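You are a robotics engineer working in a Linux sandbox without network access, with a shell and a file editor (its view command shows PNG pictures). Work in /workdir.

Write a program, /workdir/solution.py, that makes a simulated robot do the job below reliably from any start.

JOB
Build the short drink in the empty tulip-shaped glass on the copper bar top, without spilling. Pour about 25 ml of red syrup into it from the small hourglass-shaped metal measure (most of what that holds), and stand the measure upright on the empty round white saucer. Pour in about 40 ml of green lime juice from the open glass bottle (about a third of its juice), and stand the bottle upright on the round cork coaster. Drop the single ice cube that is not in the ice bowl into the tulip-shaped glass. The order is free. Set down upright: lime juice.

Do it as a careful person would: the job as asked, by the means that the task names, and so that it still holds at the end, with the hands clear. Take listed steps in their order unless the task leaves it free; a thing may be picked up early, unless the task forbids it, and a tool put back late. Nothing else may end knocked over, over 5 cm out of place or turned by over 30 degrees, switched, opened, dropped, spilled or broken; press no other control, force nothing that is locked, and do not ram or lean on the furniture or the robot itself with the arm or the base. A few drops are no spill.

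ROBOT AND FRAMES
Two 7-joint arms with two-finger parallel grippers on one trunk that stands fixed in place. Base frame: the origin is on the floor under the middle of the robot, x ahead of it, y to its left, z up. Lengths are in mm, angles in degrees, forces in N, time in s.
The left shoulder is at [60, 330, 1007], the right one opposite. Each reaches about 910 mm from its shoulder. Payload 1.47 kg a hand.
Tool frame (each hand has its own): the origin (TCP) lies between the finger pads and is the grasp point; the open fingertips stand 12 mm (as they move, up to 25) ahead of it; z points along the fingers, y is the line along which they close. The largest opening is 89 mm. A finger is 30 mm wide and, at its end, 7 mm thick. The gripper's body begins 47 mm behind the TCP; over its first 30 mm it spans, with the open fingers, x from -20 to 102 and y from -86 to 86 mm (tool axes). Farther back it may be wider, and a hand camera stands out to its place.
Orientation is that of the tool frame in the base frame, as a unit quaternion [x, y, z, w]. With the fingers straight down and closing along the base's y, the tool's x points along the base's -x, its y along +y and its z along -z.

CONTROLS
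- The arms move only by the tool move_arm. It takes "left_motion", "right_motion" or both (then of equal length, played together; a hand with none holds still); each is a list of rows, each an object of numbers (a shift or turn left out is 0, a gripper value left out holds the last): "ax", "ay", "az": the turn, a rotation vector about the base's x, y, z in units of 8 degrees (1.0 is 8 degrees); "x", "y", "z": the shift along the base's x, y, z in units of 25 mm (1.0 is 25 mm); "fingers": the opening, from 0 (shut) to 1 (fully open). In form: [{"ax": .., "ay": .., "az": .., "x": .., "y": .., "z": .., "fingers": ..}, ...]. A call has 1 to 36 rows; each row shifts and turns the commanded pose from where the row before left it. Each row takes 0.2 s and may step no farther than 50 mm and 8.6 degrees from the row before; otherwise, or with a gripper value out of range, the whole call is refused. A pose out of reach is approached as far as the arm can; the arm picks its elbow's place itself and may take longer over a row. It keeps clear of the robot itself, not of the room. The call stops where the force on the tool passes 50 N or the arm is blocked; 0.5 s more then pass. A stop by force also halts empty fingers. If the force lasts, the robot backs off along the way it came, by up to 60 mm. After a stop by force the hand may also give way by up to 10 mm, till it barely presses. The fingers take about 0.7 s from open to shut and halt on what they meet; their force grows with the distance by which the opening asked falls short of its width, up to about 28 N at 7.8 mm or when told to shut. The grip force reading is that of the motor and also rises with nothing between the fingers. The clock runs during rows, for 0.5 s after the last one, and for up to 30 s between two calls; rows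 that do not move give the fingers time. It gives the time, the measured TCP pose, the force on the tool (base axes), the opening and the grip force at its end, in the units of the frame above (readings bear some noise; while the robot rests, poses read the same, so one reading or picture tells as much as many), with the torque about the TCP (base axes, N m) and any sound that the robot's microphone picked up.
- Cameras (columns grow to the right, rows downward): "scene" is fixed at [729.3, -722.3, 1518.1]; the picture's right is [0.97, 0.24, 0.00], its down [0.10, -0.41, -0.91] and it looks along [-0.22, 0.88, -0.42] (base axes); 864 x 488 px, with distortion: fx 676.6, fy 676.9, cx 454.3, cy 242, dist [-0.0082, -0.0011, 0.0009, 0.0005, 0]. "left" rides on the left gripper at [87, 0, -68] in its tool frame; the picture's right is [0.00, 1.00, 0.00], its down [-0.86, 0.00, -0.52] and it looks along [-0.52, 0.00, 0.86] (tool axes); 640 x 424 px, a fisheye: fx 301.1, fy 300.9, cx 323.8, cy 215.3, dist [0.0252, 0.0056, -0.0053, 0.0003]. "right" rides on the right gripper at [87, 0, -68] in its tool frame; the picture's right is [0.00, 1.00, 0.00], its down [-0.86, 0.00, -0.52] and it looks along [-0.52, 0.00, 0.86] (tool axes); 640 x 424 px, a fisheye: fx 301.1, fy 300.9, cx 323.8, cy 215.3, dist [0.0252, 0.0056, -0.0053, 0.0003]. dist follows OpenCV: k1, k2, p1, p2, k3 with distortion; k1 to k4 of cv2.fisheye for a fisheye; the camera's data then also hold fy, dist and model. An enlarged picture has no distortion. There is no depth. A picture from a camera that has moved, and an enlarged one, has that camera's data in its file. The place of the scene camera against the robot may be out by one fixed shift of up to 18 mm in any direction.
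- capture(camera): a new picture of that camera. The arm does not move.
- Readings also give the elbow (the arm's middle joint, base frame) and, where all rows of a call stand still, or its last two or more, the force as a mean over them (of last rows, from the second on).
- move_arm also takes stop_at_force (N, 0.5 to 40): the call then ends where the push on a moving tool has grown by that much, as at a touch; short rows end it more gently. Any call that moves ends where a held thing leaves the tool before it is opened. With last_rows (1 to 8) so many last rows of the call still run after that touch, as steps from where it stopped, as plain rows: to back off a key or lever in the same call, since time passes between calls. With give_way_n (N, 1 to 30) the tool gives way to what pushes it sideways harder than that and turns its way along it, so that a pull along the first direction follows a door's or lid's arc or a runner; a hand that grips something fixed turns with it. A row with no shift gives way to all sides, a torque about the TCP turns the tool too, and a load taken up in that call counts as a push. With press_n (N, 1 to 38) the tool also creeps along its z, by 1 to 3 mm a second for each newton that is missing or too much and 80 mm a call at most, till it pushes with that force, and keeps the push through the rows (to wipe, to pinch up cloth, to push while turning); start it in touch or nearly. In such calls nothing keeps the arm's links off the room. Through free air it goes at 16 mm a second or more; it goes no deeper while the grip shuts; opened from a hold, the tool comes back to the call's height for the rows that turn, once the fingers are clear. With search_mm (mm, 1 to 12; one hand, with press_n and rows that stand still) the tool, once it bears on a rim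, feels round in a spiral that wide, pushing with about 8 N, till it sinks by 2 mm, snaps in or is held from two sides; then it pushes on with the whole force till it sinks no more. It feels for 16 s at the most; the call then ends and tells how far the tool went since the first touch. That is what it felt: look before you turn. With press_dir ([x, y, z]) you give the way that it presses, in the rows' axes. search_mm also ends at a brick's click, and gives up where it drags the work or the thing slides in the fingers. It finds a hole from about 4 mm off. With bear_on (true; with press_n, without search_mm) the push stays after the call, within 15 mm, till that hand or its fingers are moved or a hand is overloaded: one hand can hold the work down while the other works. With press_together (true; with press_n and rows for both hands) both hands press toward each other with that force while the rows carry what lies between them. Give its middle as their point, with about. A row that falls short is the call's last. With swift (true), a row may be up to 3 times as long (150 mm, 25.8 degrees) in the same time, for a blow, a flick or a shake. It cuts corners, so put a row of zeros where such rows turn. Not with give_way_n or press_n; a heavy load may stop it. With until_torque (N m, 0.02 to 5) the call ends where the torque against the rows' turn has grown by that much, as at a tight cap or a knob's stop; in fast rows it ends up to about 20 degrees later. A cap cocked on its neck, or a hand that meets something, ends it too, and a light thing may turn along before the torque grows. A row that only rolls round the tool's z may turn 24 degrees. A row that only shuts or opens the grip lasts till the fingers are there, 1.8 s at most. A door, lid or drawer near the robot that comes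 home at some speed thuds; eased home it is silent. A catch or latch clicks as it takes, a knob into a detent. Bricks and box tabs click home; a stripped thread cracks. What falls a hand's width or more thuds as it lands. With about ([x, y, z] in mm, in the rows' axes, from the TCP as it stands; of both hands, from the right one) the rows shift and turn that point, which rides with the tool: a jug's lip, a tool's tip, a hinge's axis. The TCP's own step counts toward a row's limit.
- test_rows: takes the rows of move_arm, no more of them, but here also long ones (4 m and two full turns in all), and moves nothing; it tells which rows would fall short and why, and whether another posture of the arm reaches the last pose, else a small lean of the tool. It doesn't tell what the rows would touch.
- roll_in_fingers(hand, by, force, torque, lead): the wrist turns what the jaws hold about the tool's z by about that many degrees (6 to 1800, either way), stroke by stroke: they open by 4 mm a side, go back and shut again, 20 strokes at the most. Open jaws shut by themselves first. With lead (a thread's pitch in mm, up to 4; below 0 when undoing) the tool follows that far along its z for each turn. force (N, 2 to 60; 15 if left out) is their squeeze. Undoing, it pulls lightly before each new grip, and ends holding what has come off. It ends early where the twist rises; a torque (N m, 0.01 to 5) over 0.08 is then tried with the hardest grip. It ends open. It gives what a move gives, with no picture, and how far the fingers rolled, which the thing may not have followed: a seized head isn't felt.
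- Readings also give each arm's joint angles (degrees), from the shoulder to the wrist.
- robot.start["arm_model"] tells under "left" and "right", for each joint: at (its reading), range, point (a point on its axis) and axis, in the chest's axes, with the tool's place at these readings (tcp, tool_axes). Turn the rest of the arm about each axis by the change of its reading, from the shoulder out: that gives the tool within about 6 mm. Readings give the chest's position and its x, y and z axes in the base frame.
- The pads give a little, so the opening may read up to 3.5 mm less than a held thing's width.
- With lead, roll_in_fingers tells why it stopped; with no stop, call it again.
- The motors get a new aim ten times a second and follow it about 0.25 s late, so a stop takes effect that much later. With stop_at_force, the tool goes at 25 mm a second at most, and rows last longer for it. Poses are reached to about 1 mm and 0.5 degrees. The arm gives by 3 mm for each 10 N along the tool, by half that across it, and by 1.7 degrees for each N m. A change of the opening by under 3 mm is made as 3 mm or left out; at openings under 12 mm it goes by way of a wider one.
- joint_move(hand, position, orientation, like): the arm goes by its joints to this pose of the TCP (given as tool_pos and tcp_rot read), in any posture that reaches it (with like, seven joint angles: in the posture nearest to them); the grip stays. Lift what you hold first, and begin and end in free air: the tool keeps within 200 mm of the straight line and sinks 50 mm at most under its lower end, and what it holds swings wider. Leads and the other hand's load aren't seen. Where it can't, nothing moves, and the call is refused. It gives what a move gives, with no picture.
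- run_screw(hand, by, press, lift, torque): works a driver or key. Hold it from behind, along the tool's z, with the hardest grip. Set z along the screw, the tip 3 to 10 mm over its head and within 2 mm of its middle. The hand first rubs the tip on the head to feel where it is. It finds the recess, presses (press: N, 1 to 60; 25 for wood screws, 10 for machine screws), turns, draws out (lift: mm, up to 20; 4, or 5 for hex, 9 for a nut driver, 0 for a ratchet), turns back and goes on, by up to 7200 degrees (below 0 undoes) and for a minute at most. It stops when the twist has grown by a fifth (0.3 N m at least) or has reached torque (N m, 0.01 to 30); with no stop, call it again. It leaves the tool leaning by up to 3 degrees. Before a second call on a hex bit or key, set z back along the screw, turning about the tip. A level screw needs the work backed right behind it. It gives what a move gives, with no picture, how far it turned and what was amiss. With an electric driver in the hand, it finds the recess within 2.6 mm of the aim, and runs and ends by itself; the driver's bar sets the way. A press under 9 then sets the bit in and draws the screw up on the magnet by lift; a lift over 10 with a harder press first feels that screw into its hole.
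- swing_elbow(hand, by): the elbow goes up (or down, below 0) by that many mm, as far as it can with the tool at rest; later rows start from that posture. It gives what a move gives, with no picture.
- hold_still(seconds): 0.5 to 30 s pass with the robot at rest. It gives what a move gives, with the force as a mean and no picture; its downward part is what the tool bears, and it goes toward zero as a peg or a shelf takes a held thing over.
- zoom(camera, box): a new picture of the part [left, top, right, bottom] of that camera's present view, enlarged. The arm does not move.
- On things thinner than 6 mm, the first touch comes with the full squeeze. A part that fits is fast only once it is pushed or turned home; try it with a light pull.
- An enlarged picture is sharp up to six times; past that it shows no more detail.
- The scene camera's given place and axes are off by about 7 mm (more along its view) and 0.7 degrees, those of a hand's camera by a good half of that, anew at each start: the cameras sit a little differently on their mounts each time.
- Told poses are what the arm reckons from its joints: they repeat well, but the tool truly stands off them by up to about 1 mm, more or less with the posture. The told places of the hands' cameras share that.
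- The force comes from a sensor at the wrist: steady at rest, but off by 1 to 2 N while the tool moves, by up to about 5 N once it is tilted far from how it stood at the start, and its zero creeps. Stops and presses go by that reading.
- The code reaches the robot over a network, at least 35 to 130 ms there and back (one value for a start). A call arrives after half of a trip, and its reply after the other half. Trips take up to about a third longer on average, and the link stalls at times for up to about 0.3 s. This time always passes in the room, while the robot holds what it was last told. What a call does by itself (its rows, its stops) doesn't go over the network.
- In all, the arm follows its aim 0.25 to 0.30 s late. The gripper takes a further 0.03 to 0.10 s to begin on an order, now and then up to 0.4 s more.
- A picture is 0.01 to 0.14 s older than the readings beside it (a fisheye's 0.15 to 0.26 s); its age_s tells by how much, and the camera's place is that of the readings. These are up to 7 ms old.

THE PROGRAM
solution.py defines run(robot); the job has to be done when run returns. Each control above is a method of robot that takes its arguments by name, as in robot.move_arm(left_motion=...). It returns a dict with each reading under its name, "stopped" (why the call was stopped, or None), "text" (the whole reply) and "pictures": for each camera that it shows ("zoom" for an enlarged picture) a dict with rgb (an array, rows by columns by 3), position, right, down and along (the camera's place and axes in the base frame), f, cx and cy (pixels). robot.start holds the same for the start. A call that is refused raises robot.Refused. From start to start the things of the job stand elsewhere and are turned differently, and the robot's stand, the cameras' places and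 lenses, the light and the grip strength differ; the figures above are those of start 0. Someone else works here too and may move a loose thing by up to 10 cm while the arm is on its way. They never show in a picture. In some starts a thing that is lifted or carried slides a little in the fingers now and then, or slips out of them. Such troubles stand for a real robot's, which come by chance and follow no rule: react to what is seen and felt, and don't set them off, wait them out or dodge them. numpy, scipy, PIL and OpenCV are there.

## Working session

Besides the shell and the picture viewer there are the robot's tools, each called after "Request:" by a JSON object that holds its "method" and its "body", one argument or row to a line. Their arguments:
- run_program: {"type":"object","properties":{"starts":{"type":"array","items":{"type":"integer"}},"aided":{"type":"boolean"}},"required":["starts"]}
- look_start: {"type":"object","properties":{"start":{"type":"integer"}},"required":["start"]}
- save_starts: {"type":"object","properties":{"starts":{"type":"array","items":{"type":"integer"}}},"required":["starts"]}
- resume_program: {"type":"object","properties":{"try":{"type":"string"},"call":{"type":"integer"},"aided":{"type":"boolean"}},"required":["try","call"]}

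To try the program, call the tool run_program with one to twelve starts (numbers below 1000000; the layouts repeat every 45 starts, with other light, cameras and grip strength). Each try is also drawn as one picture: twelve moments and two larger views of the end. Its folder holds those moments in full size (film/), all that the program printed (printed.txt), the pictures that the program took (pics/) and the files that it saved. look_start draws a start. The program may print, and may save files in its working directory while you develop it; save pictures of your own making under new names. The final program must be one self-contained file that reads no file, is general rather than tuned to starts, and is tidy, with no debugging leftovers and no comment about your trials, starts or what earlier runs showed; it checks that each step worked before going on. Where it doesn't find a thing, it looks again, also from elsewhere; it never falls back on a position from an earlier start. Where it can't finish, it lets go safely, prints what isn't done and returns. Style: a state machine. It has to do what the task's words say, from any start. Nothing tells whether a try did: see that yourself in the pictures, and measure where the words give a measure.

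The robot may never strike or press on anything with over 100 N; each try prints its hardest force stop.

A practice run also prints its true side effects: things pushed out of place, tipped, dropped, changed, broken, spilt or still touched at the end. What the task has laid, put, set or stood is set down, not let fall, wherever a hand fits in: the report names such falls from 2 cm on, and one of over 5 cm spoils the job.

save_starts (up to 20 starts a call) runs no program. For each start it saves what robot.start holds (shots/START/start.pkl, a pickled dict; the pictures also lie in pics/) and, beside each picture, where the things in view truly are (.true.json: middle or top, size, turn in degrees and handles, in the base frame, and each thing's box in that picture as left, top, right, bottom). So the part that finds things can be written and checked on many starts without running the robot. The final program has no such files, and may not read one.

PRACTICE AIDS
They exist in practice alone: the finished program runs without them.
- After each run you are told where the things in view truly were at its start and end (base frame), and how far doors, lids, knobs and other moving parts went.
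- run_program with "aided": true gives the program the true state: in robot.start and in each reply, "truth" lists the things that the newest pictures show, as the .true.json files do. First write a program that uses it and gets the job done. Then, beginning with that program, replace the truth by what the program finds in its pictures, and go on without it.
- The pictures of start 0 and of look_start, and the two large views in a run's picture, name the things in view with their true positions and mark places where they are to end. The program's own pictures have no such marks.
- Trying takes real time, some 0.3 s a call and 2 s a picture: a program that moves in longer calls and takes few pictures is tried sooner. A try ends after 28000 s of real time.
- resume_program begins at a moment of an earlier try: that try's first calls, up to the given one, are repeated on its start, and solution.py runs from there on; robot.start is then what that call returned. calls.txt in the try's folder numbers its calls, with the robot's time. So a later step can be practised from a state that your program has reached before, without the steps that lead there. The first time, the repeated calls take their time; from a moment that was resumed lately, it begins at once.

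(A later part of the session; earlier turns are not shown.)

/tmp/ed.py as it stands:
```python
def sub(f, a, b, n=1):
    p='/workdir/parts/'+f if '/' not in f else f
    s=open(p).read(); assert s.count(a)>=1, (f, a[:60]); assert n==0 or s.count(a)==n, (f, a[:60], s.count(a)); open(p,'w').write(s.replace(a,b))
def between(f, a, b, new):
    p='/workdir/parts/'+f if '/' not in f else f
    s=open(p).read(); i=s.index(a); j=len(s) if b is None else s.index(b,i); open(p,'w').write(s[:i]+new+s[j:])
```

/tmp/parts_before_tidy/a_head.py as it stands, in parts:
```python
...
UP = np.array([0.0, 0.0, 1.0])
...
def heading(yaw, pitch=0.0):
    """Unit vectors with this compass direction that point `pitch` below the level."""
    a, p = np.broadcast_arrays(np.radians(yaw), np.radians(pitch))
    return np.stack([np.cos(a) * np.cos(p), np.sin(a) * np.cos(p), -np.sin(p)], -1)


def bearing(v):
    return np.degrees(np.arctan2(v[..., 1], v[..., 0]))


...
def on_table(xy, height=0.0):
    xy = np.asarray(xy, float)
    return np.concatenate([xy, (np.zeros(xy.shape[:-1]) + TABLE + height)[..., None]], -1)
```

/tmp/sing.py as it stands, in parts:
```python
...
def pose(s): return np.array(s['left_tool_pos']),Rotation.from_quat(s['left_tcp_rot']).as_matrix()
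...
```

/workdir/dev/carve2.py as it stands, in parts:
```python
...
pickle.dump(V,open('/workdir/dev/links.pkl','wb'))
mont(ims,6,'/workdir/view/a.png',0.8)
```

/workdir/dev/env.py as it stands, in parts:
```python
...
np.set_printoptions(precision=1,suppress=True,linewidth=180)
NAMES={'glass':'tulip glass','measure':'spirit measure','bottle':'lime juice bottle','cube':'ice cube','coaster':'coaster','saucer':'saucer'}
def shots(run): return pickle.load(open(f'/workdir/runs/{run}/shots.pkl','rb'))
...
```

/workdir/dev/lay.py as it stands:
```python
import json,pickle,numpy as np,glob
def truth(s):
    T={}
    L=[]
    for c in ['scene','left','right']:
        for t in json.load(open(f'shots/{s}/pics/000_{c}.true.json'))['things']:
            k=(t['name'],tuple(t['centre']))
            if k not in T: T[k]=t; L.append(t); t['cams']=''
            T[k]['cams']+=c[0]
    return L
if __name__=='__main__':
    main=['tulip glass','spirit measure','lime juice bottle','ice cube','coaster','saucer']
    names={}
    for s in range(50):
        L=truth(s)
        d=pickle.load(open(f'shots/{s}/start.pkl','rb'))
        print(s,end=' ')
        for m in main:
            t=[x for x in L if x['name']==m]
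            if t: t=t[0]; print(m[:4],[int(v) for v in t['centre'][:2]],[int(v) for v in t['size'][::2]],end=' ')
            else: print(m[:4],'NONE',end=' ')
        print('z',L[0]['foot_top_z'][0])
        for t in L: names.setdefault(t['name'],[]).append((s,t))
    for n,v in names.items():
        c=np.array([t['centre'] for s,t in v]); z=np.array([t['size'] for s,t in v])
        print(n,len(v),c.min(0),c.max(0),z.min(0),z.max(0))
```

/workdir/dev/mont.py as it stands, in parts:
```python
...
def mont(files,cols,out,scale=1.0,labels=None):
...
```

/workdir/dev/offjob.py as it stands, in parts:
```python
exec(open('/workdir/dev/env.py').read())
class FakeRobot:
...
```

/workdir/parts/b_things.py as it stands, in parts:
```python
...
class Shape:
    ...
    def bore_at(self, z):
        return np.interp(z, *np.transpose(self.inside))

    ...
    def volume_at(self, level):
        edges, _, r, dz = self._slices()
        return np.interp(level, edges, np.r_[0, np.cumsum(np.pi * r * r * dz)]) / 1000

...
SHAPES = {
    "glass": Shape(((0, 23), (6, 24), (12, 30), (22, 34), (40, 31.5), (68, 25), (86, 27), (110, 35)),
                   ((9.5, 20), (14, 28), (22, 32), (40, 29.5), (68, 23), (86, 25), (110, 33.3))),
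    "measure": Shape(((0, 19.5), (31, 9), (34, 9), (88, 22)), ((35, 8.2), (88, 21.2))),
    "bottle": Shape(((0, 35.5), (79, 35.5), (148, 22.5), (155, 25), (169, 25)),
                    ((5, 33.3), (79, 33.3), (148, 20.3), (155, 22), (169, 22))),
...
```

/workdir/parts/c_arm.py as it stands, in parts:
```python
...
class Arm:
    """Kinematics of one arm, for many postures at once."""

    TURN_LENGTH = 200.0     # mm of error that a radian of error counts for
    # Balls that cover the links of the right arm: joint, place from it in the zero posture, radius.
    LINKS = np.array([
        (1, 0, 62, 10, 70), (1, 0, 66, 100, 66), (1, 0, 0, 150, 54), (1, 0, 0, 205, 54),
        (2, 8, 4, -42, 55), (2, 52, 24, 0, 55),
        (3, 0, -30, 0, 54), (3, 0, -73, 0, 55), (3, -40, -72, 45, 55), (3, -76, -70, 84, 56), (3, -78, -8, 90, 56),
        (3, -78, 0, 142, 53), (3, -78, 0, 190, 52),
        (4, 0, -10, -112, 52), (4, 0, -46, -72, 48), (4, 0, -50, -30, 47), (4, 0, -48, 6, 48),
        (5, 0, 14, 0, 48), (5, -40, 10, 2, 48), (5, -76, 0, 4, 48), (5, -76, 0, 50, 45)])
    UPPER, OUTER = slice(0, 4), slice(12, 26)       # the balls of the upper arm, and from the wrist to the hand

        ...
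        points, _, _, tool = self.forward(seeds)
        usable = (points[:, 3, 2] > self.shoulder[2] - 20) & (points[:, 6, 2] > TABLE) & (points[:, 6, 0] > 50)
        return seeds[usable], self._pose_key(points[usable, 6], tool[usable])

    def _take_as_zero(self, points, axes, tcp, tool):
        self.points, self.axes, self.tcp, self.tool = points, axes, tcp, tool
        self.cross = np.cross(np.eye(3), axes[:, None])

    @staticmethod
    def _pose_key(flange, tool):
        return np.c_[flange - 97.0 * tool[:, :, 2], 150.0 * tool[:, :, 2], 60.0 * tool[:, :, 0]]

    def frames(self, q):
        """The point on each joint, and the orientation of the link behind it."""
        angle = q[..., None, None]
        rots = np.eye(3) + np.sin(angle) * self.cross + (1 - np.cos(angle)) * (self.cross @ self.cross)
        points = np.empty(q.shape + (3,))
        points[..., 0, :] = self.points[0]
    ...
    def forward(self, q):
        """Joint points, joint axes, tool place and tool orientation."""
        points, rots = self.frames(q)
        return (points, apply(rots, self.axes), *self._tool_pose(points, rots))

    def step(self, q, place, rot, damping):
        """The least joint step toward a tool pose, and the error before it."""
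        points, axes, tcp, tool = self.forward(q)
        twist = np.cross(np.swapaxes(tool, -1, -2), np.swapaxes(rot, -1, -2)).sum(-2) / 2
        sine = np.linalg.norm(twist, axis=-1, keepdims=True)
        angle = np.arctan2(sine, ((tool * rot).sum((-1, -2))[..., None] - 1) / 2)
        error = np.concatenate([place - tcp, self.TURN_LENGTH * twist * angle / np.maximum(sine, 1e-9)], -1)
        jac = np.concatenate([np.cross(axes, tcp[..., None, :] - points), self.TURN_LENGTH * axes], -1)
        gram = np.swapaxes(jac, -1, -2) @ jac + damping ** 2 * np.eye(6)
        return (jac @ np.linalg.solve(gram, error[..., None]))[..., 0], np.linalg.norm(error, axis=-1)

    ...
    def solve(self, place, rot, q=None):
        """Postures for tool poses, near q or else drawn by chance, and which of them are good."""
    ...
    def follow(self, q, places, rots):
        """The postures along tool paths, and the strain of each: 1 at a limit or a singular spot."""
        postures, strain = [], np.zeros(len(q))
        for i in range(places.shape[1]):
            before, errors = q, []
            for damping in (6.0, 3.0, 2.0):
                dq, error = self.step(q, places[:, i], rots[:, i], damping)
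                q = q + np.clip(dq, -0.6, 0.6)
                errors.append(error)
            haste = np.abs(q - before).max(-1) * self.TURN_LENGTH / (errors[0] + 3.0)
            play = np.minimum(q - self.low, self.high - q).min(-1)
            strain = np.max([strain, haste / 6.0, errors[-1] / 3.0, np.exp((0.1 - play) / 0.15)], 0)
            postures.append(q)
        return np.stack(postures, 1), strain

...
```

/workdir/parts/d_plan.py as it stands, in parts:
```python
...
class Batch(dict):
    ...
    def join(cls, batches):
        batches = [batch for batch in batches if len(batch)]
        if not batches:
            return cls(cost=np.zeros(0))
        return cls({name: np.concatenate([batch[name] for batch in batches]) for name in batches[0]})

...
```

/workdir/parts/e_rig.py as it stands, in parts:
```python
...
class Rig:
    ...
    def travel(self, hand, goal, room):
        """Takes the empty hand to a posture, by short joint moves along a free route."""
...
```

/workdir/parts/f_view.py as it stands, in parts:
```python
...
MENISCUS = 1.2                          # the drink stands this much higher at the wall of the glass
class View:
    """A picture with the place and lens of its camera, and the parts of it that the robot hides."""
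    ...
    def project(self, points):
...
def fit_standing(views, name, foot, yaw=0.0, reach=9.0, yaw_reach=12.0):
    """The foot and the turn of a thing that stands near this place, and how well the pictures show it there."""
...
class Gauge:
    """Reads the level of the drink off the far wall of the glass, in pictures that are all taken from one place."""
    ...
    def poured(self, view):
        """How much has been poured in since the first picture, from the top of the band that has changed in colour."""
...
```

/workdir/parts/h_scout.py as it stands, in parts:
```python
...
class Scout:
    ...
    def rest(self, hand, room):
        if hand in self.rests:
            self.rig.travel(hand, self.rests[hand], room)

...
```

View /workdir/runs/051_start103/film.png

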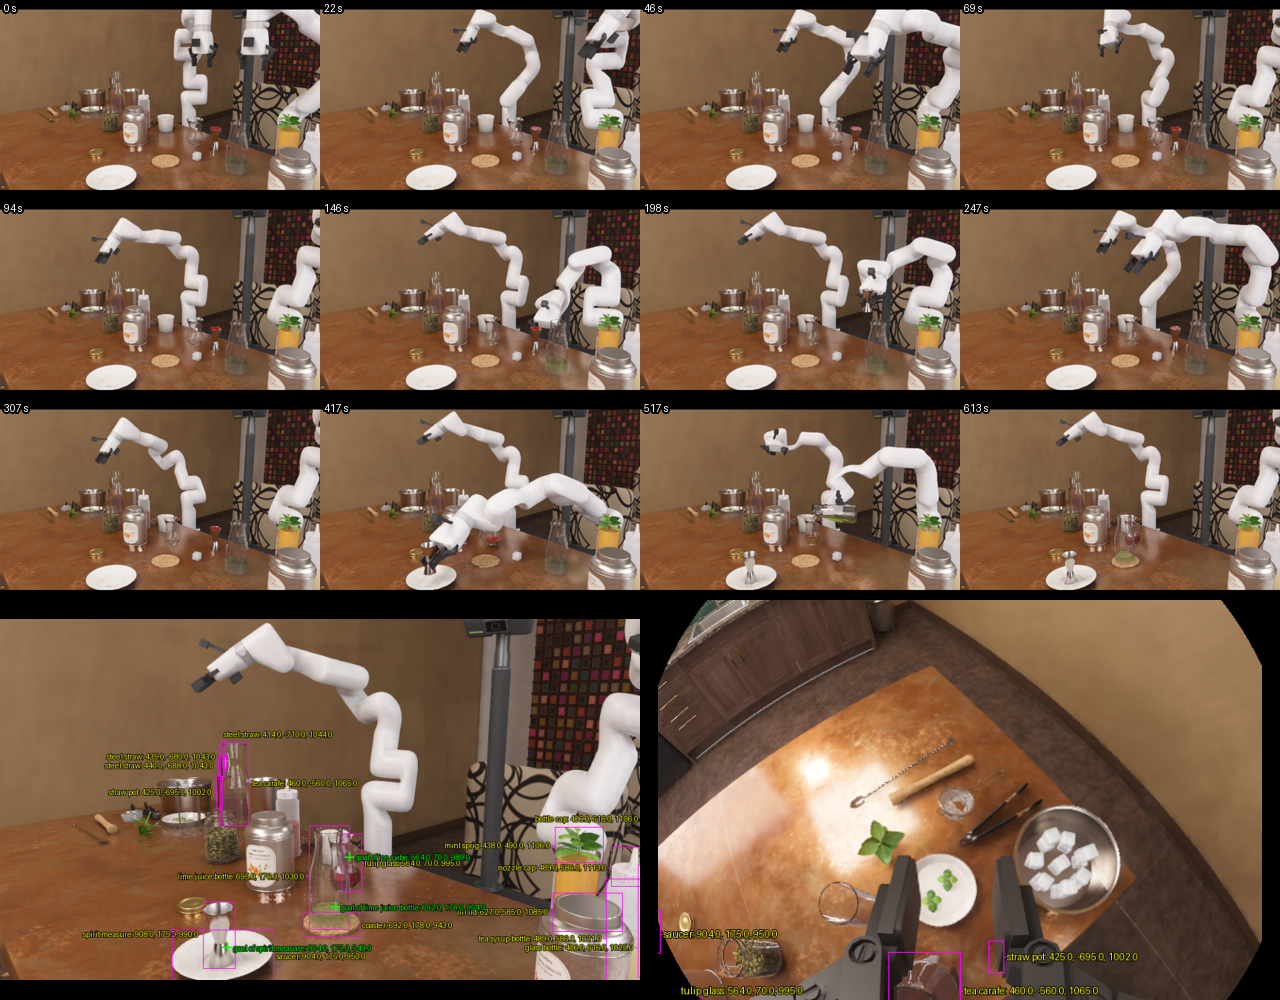

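View /workdir/runs/051_start101/film.png

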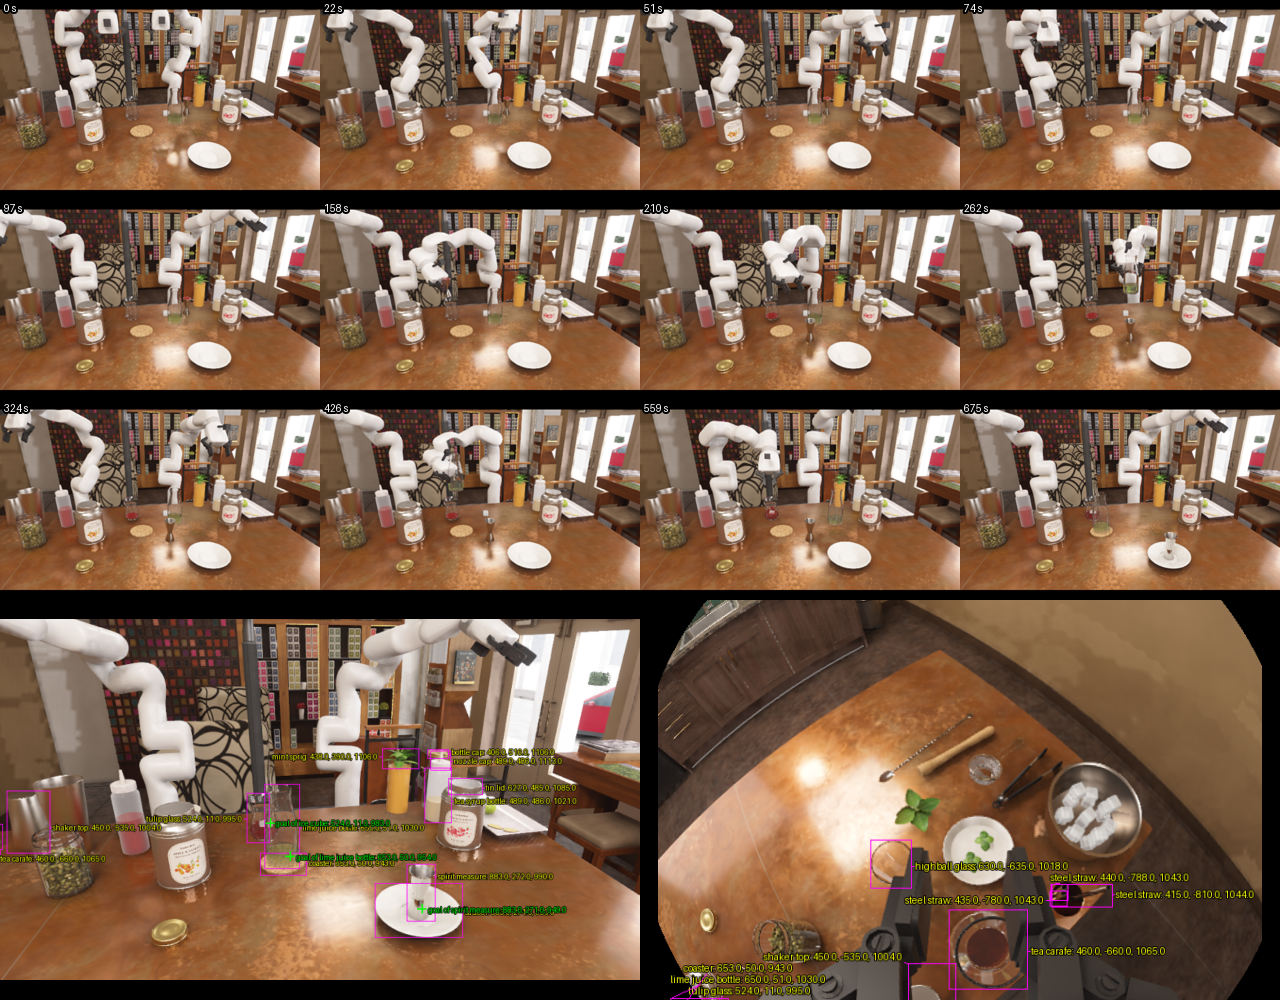

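```bash
cd /workdir; cat > /tmp/e1.py <<'EOF'
exec(open('/tmp/ed.py').read())
between('c_arm.py','    def step(self, q, place, rot, damping):','    @staticmethod\n    def cramp','''    def jacobian(self, q):
        """How the tool shifts and turns with each joint, and the tool pose."""
        points, axes, tcp, tool = self.forward(q)
        return np.concatenate([np.cross(axes, tcp[..., None, :] - points), self.TURN_LENGTH * axes], -1), tcp, tool

    def step(self, q, place, rot, damping):
        """The least joint step toward a tool pose, and the error before it."""
        jac, tcp, tool = self.jacobian(q)
        twist = np.cross(np.swapaxes(tool, -1, -2), np.swapaxes(rot, -1, -2)).sum(-2) / 2
        sine = np.linalg.norm(twist, axis=-1, keepdims=True)
        angle = np.arctan2(sine, ((tool * rot).sum((-1, -2))[..., None] - 1) / 2)
        error = np.concatenate([place - tcp, self.TURN_LENGTH * twist * angle / np.maximum(sine, 1e-9)], -1)
        gram = np.swapaxes(jac, -1, -2) @ jac + damping ** 2 * np.eye(6)
        return (jac @ np.linalg.solve(gram, error[..., None]))[..., 0], np.linalg.norm(error, axis=-1)

    def swung(self, q, by):
        """The postures with the elbow swung a little, by so many degrees of joint travel, the tool at rest."""
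        return q + np.radians(by) * np.linalg.svd(self.jacobian(q)[0])[0][..., 6]

    def freedom(self, q):
        """How far the tool gets in its hardest direction for a radian of joint travel."""
        jac = self.jacobian(q)[0]
        return np.sqrt(np.maximum(np.linalg.eigvalsh(np.swapaxes(jac, -1, -2) @ jac)[..., 0], 1e-6))

''')
sub('c_arm.py','''            strain = np.max([strain, haste / 6.0, errors[-1] / 3.0, np.exp((0.1 - play) / 0.15)], 0)
''','''            singular = self.LEAST_FREEDOM / self.freedom(q)
            strain = np.max([strain, haste / 6.0, errors[-1] / 3.0, np.exp((0.1 - play) / 0.15), singular], 0)
''')
sub('c_arm.py','''    TURN_LENGTH = 200.0     # mm of error that a radian of error counts for
''','''    TURN_LENGTH = 200.0     # mm of error that a radian of error counts for
    LEAST_FREEDOM = 12.0    # nearer to a singular posture, there is no telling where the elbow goes
''')
EOF
python3 /tmp/e1.py; export OMP_NUM_THREADS=1 OPENBLAS_NUM_THREADS=1; (python3 dev/offreal.py $(seq 0 2 44) > /tmp/or0.txt 2>&1 &) ; ls runs/051_start100/pics | sed -n 1,200p | tr '\n' ' '; cat runs/051_start100/pics/$(ls runs/051_start100/pics | grep zoom.json | head -1)
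```

```text
000_left.json 000_left.png 000_right.json 000_right.png 000_scene.json 000_scene.png 002_left.json 002_left.png 004_right.json 004_right.png 013_left.json 013_left.png 019_right.json 019_right.png 022_left.json 022_left.png 032_left.json 032_left.png 035_left.json 035_left.png 040_left.json 040_left.png 045_left.json 045_left.png 048_left.json 048_left.png 052_left.json 052_left.png 055_left.json 055_left.png 059_left.json 059_left.png 062_left.json 062_left.png 066_left.json 066_left.png 070_right.json 070_right.png 078_right.json 078_right.png 081_right.json 081_right.png 085_right.json 085_right.png 088_right.json 088_right.png 092_right.json 092_right.png 095_right.json 095_right.png 099_right.json 099_right.png 102_right.json 102_right.png 106_right.json 106_right.png 109_right.json 109_right.png 115_left.json 115_left.png 129_zoom.json 129_zoom.png 130_zoom.json 130_zoom.png 136_zoom.json 136_zoom.png 150_zoom.json 150_zoom.png 159_left.json 159_left.png 167_left.json 167_left.png 179_zoom.json 179_zoom.png 180_zoom.json 180_zoom.png 182_zoom.json 182_zoom.png 186_zoom.json 186_zoom.png 191_zoom.json 191_zoom.png 195_zoom.json 195_zoom.png 200_zoom.json 200_zoom.png 204_zoom.json 204_zoom.png 217_zoom.json 217_zoom.png 225_left.json 225_left.png 234_right.json 234_right.png 251_zoom.json 251_zoom.png 252_zoom.json 252_zoom.png 257_zoom.json 257_zoom.png {"position": [447.2, -354.1, 1362.4], "right": [0.994, -0.0919, 0.0604], "down": [-0.0409, -0.819, -0.5724], "along": [0.1021, 0.5665, -0.8177], "f": 2214.1, "cx": 713.0, "cy": 968.2, "age_s": 0.166}
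```

```bash
cd /workdir; cat dev/mont.py; cat > dev/verify.py <<'EOF'
# usage: verify.py RUNNO [start:x,y ...]  -> levels measured from the try's own enlarged pictures, and a montage
import sys,json
args=sys.argv[1:]
exec(open('/workdir/dev/env.py').read())
from lay import truth
moved={int(a.split(':')[0]):[float(v) for v in a.split(':')[1].split(',')] for a in args[1:] if ':' in a}
only=[int(a) for a in args[1:] if ':' not in a]
def load(f):
    p=json.load(open(f)); p['rgb']=cv2.imread(f[:-4]+'png')[...,::-1].copy(); return View(p,'zoom',np.array([[0,0,-5000.,1]]))
def crop(v,foot,text):
    im=v.rgb[...,::-1].copy(); G=SHAPES['glass']
    arc=heading(bearing(foot-v.position)+np.array([-12.,12.]))
    for z in (15,20,25,30,35,40):
        a,b=v.project(foot+z*UP+G.bore_at(max(z,17))*arc).astype(int); cv2.line(im,tuple(a),tuple(b),(255,255,0) if z%10 else (0,255,0),1)
    c=v.project(foot+32*UP); h=v.focal[0]*46/np.linalg.norm(foot-v.position)
    im=cv2.warpAffine(im,np.array([[1,0,h-c[0]],[0,1,h-c[1]]]),(int(2*h),int(2*h))); im=cv2.resize(im,(210,210),interpolation=cv2.INTER_AREA)
    cv2.putText(im,text,(3,14),0,0.45,(255,255,255),1); return im
rows=[]
for d in sorted(glob.glob(f'/workdir/runs/{args[0]}_*'),key=lambda d:int(d.split('start')[1])):
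    s=int(d.split('start')[1])
    if only and s not in only: continue
    g=on_table(moved.get(s,[t for t in truth(s%45) if t['name']=='tulip glass'][0]['centre'][:2]))
    groups=[]
    for f in sorted(glob.glob(d+'/pics/*zoom.json')):
        v=load(f)
        if groups and np.linalg.norm(groups[-1][-1].position-v.position)<1: groups[-1].append(v)
        else: groups.append([v])
    level=0.; out=[]; ims=[]; G=SHAPES['glass']
    for grp in groups:
        if len(grp)<3: continue
        foot,_,m=fit_standing([grp[0]],'glass',g,reach=18.)
        if m<0.16: continue
        sag=abs(grp[1].focal[0]/grp[0].focal[0]-1)>0.15
        if level and not sag:
            ims.append(crop(grp[-1],foot,f'{s} cube')); continue
        grp=grp[2:] if sag else grp[1:]
        try:
            gauge=Gauge(grp[0],foot,level); ml=[gauge.poured(v) for v in grp[1:]]
        except Trouble as e: out.append(str(e)); continue
        if not ml: continue
        level=gauge.level; out.append(('juice' if sag else 'syrup')+' %.1f->%.1f mm: '%(gauge.start,level)+' '.join('%.0f'%x for x in ml))
        ims.append(crop(grp[-1],foot,f'{s} %.0f ml, {level+MENISCUS:.1f}'%ml[-1]))
    print(s,' | '.join(out),'| total %.0f'%G.volume_at(level),flush=True)
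    rows+=(ims+[np.zeros((210,210,3),np.uint8)]*3)[:3] if len(ims)<=3 else [ims[0],*ims[-2:]]
rows+=[np.zeros((210,210,3),np.uint8)]*(-len(rows)%6)
cv2.imwrite('/workdir/view/a.png',np.vstack([np.hstack(rows[i:i+6]) for i in range(0,len(rows),6)]))
EOF
export OMP_NUM_THREADS=1 OPENBLAS_NUM_THREADS=1; python3 dev/verify.py 051 103:564,70; cat /tmp/or0.txt
```

```text
import sys,cv2,numpy as np
def mont(files,cols,out,scale=1.0,labels=None):
    ims=[cv2.imread(f) if isinstance(f,str) else f for f in files]
    h=max(i.shape[0] for i in ims); w=max(i.shape[1] for i in ims)
    rows=(len(ims)+cols-1)//cols
    M=np.zeros((rows*h,cols*w,3),np.uint8)
    for k,i in enumerate(ims):
        r,c=divmod(k,cols); M[r*h:r*h+i.shape[0],c*w:c*w+i.shape[1]]=i
        if labels: cv2.putText(M,str(labels[k]),(c*w+5,r*h+20),0,0.6,(0,255,255),2)
    if scale!=1: M=cv2.resize(M,None,fx=scale,fy=scale,interpolation=cv2.INTER_AREA if scale<1 else cv2.INTER_CUBIC)
    cv2.imwrite(out,M)
if __name__=='__main__':
    mont(sys.argv[4:],int(sys.argv[1]),sys.argv[3],float(sys.argv[2]))
100 syrup 0.0->20.3 mm: 26 | juice 20.5->33.9 mm: 0 10 23 33 41 | total 67
101 syrup 0.0->20.2 mm: 25 | juice 20.5->33.0 mm: 0 4 20 38 | total 65
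102 syrup 0.0->19.2 mm: 22 | juice 20.6->33.9 mm: 0 9 22 30 41 | total 67
103 syrup 0.0->19.3 mm: 23 | juice 19.8->33.7 mm: 0 5 25 35 43 | total 67
104 syrup 0.0->20.6 mm: 26 | juice 20.3->33.3 mm: 0 6 22 36 40 | total 65
105 syrup 0.0->21.0 mm: 28 | juice 20.5->33.8 mm: 0 6 22 28 41 | total 67
106 syrup 0.0->19.9 mm: 24 | juice 19.2->32.1 mm: 0 0 25 40 | total 62
107 syrup 0.0->21.0 mm: 28 | juice 20.6->33.4 mm: 0 7 22 32 39 | total 66
108 syrup 0.0->21.6 mm: 30 | juice 21.7->34.9 mm: 0 7 18 32 40 | total 70
109 syrup 0.0->21.1 mm: 28 | juice 22.2->34.6 mm: 0 0 19 33 38 | total 69
 0 tier 0 mRP>S w27 p29 c7.4 | bRP>S w71 p17 c8.0 | cL>S w26 p86 c4.5 22s
```

View /workdir/view/a.png

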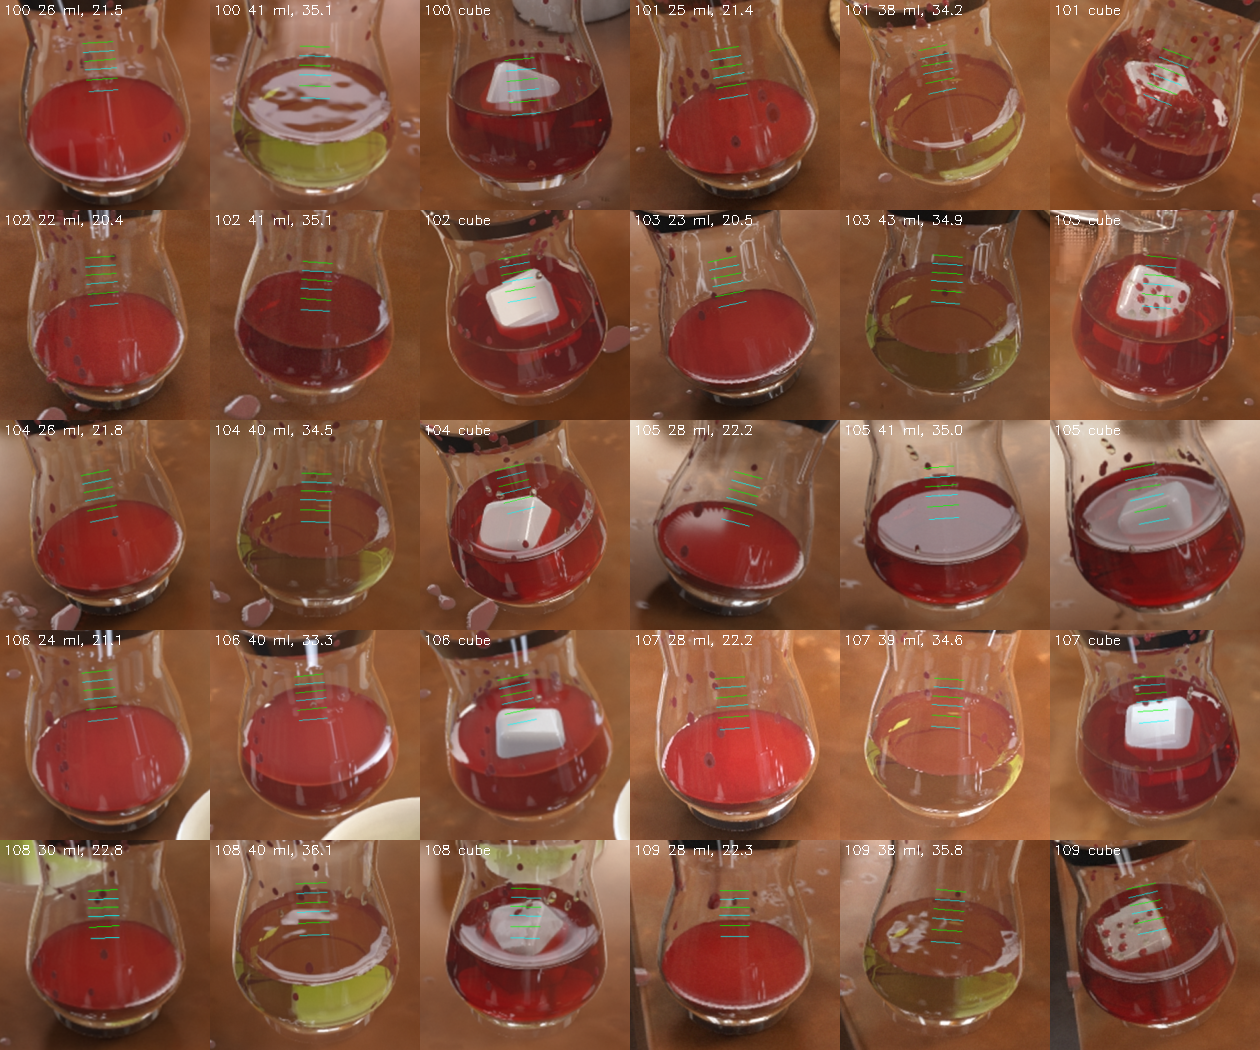

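```bash
cd /workdir; cat > /tmp/sp.py <<'EOF'
import sys,glob,json,cv2,numpy as np
sys.path.insert(0,'/workdir/dev'); from mont import mont
ims=[];lab=[]
for s in sys.argv[2:]:
    fs=sorted(glob.glob(f'/workdir/runs/{sys.argv[1]}_start{s}/pics/*zoom.png'))
    k=3 if s=='103' else 2
    im=cv2.imread(fs[k]); ims.append(cv2.resize(im,(400,400),interpolation=cv2.INTER_AREA)); lab.append(s)
mont(ims,3,'/workdir/view/a.png',1.0,lab)
EOF
python3 /tmp/sp.py 051 100 102 103 104 105 106 107 108 109; cat /tmp/or0.txt
```

```text
 0 tier 0 mRP>S w27 p29 c7.4 | bRP>S w71 p17 c8.0 | cL>S w26 p86 c4.5 22s
 2 tier 0 mLP>S w27 p24 c8.4 | bLP>S w71 p13 c7.2 | cL>S w26 p48 c3.3 21s
```

View /workdir/view/a.png

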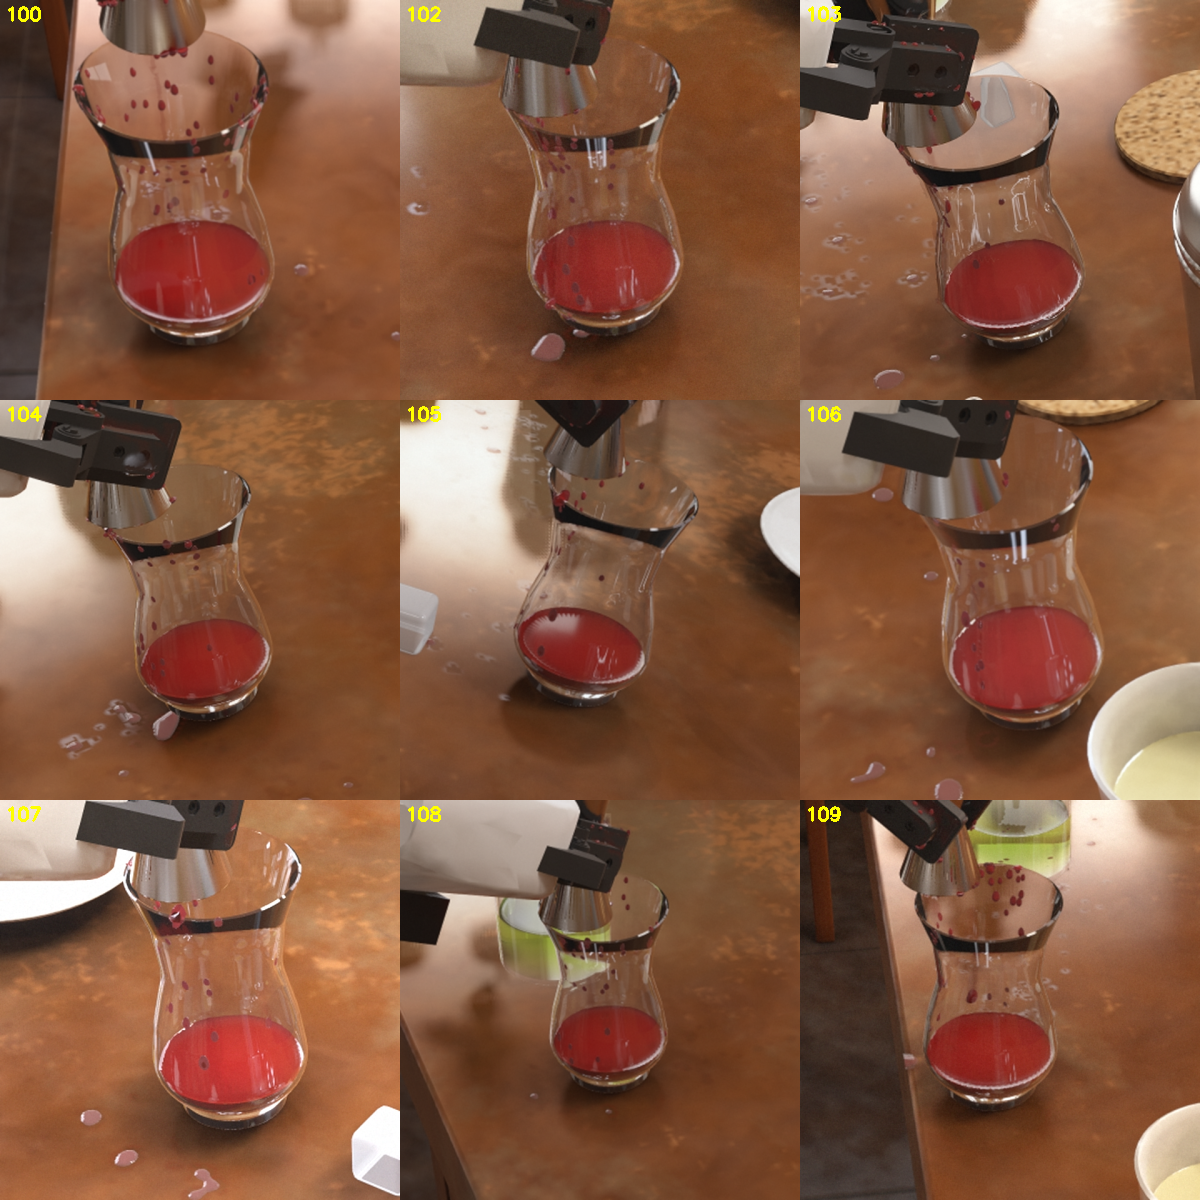

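```bash
cd /workdir; cat dev/x_pour.py; echo ------; cat dev/x_exp.py; ls runs | tr '\n' ' '; cat /tmp/or0.txt
```

```text
POURING = True
_js2 = Rig.joint_step
WATCH = [None]
def joint_step(self, hand, q):
    ok = _js2(self, hand, q)
    if WATCH[0]:
        p = self.pose(hand)[0]; d = np.linalg.norm(p-TRUTH[NAMES[WATCH[0]]]['centre'])
        if d < 260: shoot(self, 'way '+WATCH[0], hand); log('  way', NCALL, 'd %.0f' % np.linalg.norm(p-TRUTH[NAMES[WATCH[0]]]['centre']))
    return ok
Rig.joint_step = joint_step
def juice_level(pic, foot, yaw):
    z = np.arange(5, 60, 0.1); P = foot+z[:, None, None]*UP+33.3*heading(yaw+np.linspace(-50, 50, 101))
    X = (P-pic['position'])@np.array([pic['right'], pic['down'], pic['along']]).T
    uv = (pic['f']*X[..., :2]/X[..., 2:]+[pic['cx'], pic['cy']]).astype(np.float32)
    I = cv2.remap(pic['rgb'], uv[..., 0], uv[..., 1], cv2.INTER_LINEAR, borderMode=cv2.BORDER_REPLICATE).astype(float)
    g = ndimage.gaussian_filter1d(np.median(np.log(I[..., 0]+5)-np.log(I[..., 1]+5), 1), 5, order=1)
    return z[np.argmax(g)]
def run2(robot):
    rig = Rig(robot); note_truth(robot.start); shoot(rig, 'start', 'scene', robot.start['pictures']['scene'])
    views = survey(rig); pickle.dump((views, TRUTH, robot.start), open('survey.pkl', 'wb'))
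    def to_view(s):
        p, R = s['pose']; hb, hr = hand_balls(89.); c, r, _, _ = rig.arms[OTHER[s['hand']]].body(s['joints'][OTHER[s['hand']]], 89.)
        return View(s, s['hand'], np.r_[np.c_[p+hb@R.T, hr+2][2:], np.c_[c, r]])
    E = mount_errors([to_view(s) for s in views]); pickle.dump(E, open('mount.pkl', 'wb'))
    def cal(s):
        v = to_view(s).mount(E[s['hand']]); return dict(s, position=v.position, right=v.axes[0], down=v.axes[1], along=v.axes[2])
    room = true_room(); log({k: v[:2].tolist() for k, v in room.things.items()})
    parked = {h: rig.outline(h) for h in HANDS}; park_q = {h: rig.joints(h) for h in HANDS}
    to_pour, to_stand = {'measure', 'bottle'}, set(TASKS); moves = []
    for attempt in range(12):
        if not to_stand: break
        room = replace(true_room(), field=room.field)
        if 'cube' not in to_stand: room = room.without('cube')
        moves = moves or plan_moves(rig.arms, room, parked, to_pour, to_stand)
        m = moves.pop(0)
        hand, plan, v = m.hand, m.plan, m.name; other = OTHER[hand]; arm = rig.arms[hand]
        room = replace(room, other=rig.outline(other))
        log('MOVE', NCALL, v, hand, m.pours, m.spot, {k: np.round(plan[k][0], 1).tolist() for k in ('cost', 'pitch', 'opening', 'foot', 'grasp_yaw', 'way_in', 'pour_yaw', 'pour_side', 'stand_yaw') if k in plan})
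        rig.fingers(hand, plan['opening'][0], plan['opening'][0])
        rig.travel(hand, plan["ready_q"][0], room)
        shoot(rig, 'ready '+v, hand); shoot(rig, 'watch ready '+v, other, zoom_at(rig, other, room.things[v]+50*UP, 150))
        if v == 'bottle': shoot(rig, 'z ready '+v, hand, zoom_at(rig, hand, room.things[v]+30*UP, 55))
        def moved(): return np.linalg.norm(true_room().things[v]-room.things[v]) > 5
        def back(): rig.travel(hand, park_q[hand], replace(true_room(), field=room.field, other=room.other)); moves.clear()
        if moved(): back(); continue
        planner = Planner(arm, room, 0.3, plan)
        plan = planner.approaches(plan, v, rig.joints(hand)); log('approach cost', plan['cost'])
        if not len(plan): back(); continue
        foot = room.things[v]; place, rot = upright_pose(plan, foot, plan['grasp_yaw'])
        rig.glide(hand, place+plan['way_in']*0.5, rot, CAREFUL); shoot(rig, 'half '+v, hand)
        if moved(): rig.glide(hand, place+plan['way_in'], rot, CAREFUL); back(); continue
        rig.glide(hand, place, rot, CAREFUL); shoot(rig, 'at '+v, hand)
        if moved(): rig.glide(hand, place+plan['way_in'], rot, CAREFUL); back(); continue
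        w0 = rig.weight(hand, 0.5); HELD[:] = [NAMES[v]]
        w = plan['width'][0]
        rig.fingers(hand, *np.arange(min(w+9, plan['opening'][0]), w-9, -3.2), 0, 0)
        shoot(rig, 'closed '+v, hand, foot=plan['foot'][0], pitch=plan['pitch'][0]); log('closed', NCALL, rig.state[hand+'_gripper_force'], in_hand(rig, hand, plan, v))
        if v == 'bottle': shoot(rig, 'z closed '+v, hand, zoom_at(rig, hand, foot+30*UP, 52)); standing = SHAPES[v].volume_at(juice_level(cal(SHOTS[-1]), foot, plan['grasp_yaw'][0]))
        rig.shift(hand, HOVER*UP, BRIMFUL)
        w1 = rig.weight(hand, 0.5); shoot(rig, 'lifted '+v, hand, foot=plan['foot'][0], pitch=plan['pitch'][0]); log('lifted', NCALL, 'weight %.3f' % (w1-w0), in_hand(rig, hand, plan, v))
        def carry(name):
            keys = carry_keys(plan, name)
            for ks in (keys[1:],):
                rig.glide(hand, np.concatenate([k[0] for k in ks]), np.concatenate([k[1] for k in ks]), BRIMFUL)
                shoot(rig, 'carry %s %s' % (name, v), hand, foot=plan['foot'][0], pitch=plan['pitch'][0]); ih = in_hand(rig, hand, plan, v)
                if np.abs(ih[0]).max() > 1.5 or ih[2] > 1: log('  carried', NCALL, ih)
            target = room.things['glass' if name == 'pour' else TASKS[v].stand]
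            shoot(rig, 'watch %s %s' % (name, v), other, zoom_at(rig, other, target+50*UP, 150)); shoot(rig, 'watch %s %s' % (name, v), 'scene', zoom_at(rig, 'scene', target+50*UP, 150))
            if np.linalg.norm(TRUTH[NAMES[v]]['centre']-rig.pose(hand)[0]) > 110: raise Trouble('dropped')
            for k in ('glass', 'saucer', 'coaster'):
                if np.linalg.norm(true_room().things[k]-room.things[k]) > 6: raise Trouble('moved '+k)
        def now(): return Batch(plan, q=rig.joints(hand)[None], cost=np.zeros(1), at=at[None], yaw=yaw)
        at, yaw = foot+HOVER*UP, plan['grasp_yaw']
        def retry(f):
            for planner.effort in (0.3, 1.5):
                p = f()
                if len(p): return p.best()
            raise Trouble('no replan')
        if m.pours:
            glass = room.things['glass']
            plan = retry(lambda: planner.set_downs(planner.pours(now(), v), v, m.spot)); log('replanned', plan['cost'], plan['pour_side'])
            carry('pour'); at, yaw = plan['pour_feet'][0, -1], plan['pour_yaw']
            log('at pour', NCALL, plan['pour_yaw']); shoot(rig, 'glass before '+v, other, zoom_at(rig, other, glass+55*UP, 75))
            def poses(tilts):
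                p, r = pour_poses(plan, v, glass, tilts); return p[0], r[0]
            if v == 'measure' and POURING:
                t = 54.; log(rig.play(hand, *poses(t*np.array([0.13, 0.42, 0.74, 1])), swift=True)); rig.weight(hand, 1.5)
                shoot(rig, 'tilt '+v, hand); rig.glide(hand, *poses(np.linspace(t, 0, 12)[1:]), BRISK)
            if v == 'bottle':
                def level():
                    p, R = rig.pose(hand); f = p+R@plan['foot'][0]
                    shoot(rig, 'z level', hand, zoom_at(rig, hand, f+30*UP, 52)); return SHAPES[v].volume_at(juice_level(cal(SHOTS[-1]), f, yaw[0]))
                v0 = level(); t = SHAPES[v].tilt_for(standing-40); log('juice', standing, v0, t)
                if POURING:
                    rig.glide(hand, *poses(np.linspace(0, 72, 13)[1:]), BRIMFUL); rig.glide(hand, *poses(np.linspace(72, t, 5)[1:]), Pace(40., 100., 4.)); rig.weight(hand, 2.)
                    rig.glide(hand, *poses(np.linspace(t, 0, 13)[1:]), BRISK); rig.weight(hand, 1.); log('juice', level())
            if POURING: rig.weight(hand, 1.5); shoot(rig, 'glass after '+v, other, zoom_at(rig, other, glass+55*UP, 75)); shoot(rig, 'after '+v, 'scene', zoom_at(rig, 'scene', glass+55*UP, 70)); shoot(rig, 'after '+v, hand)
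            planner.hint = plan; to_pour.discard(v)
        plan = retry(lambda: planner.set_downs(now(), v, m.spot)); log('replanned', plan['cost'])
        carry('stand')
        place, rot = upright_pose(plan, plan['stand_at'], plan['stand_yaw'])
        if v == 'cube' and m.spot is None: rig.glide(hand, place, rot, CAREFUL); shoot(rig, 'drop', hand)
        else:
            rig.glide(hand, place+19.5*UP, rot, CAREFUL)
            st = rig.play(hand, place+np.arange(18, -7, -1.5)[:, None]*UP, np.tile(rot, (17, 1, 1)), stop_at_force=3.0)
            log('down', NCALL, bool(st), rig.pose(hand)[0]-place, rig.state[hand+'_wrist_force'])
        w = rig.opening(hand)
        rig.fingers(hand, w+3, w+7, plan['release'][0], plan['release'][0]); shoot(rig, 'released '+v, hand)
        rig.shift(hand, plan['way_out'][0], CAREFUL); shoot(rig, 'left '+v, hand)
        log('left', NCALL, tr(v), plan['stand_at']); HELD[:] = []
        room.things[v] = plan['stand_at'][0]
        if m.spot is None: to_stand.discard(v)
        rig.travel(hand, park_q[hand], room); rig.fingers(hand, 89, 89); shoot(rig, 'parked '+v, hand)
    for h in ('scene',)+HANDS: shoot(rig, 'end', h, zoom_at(rig, h, room.things['glass']+55*UP, 75))
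------
for _n in ('bring', 'pour', 'deliver', 'stand', 'drop'):
    @spy(Job, _n)
    def _(old, self, n=_n):
        in_hand(n); return old(self)
004_start0 005_start1 006_start25 007_start0 008_start0 009_start1 010_start25 011_start1 012_start1 013_start1 014_start1 015_start1 016_start1 017_start1 018_start1 019_start2 019_start3 019_start4 019_start5 020_start5 021_start5 022_start2 023_start5 024_start5 025_start3 026_start3 027_start3 028_start3 029_start10 029_start11 029_start6 029_start7 029_start8 029_start9 030_start12 030_start13 030_start14 030_start15 030_start16 030_start17 031_start12 031_start13 031_start14 031_start15 031_start16 031_start17 032_start14 033_start14 034_start13 034_start14 036_start18 036_start19 036_start20 036_start21 036_start22 036_start23 037_start21 038_start21 039_start21 040_start21 041_start21 042_start21 043_start14 043_start19 043_start20 043_start21 043_start22 043_start24 044_start26 044_start27 044_start28 044_start29 044_start32 044_start35 045_start28 045_start30 045_start31 045_start32 045_start33 045_start34 046_start32 046_start36 046_start37 046_start38 046_start39 046_start40 046_start41 046_start42 046_start43 046_start44 047_start50 047_start53 047_start66 047_start74 047_start82 047_start83 047_start88 047_start89 049_start82 050_start82 051_start100 051_start101 051_start102 051_start103 051_start104 051_start105 051_start106 051_start107 051_start108 051_start109 052_start108 053_start108 054_start108  0 tier 0 mRP>S w27 p29 c7.4 | bRP>S w71 p17 c8.0 | cL>S w26 p86 c4.5 22s
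 2 tier 0 mLP>S w27 p24 c8.4 | bLP>S w71 p13 c7.2 | cL>S w26 p48 c3.3 21s
 4 tier 0 mLP>S w27 p25 c5.5 | bLP>S w71 p18 c6.1 | cR>S w26 p45 c3.5 20s
```

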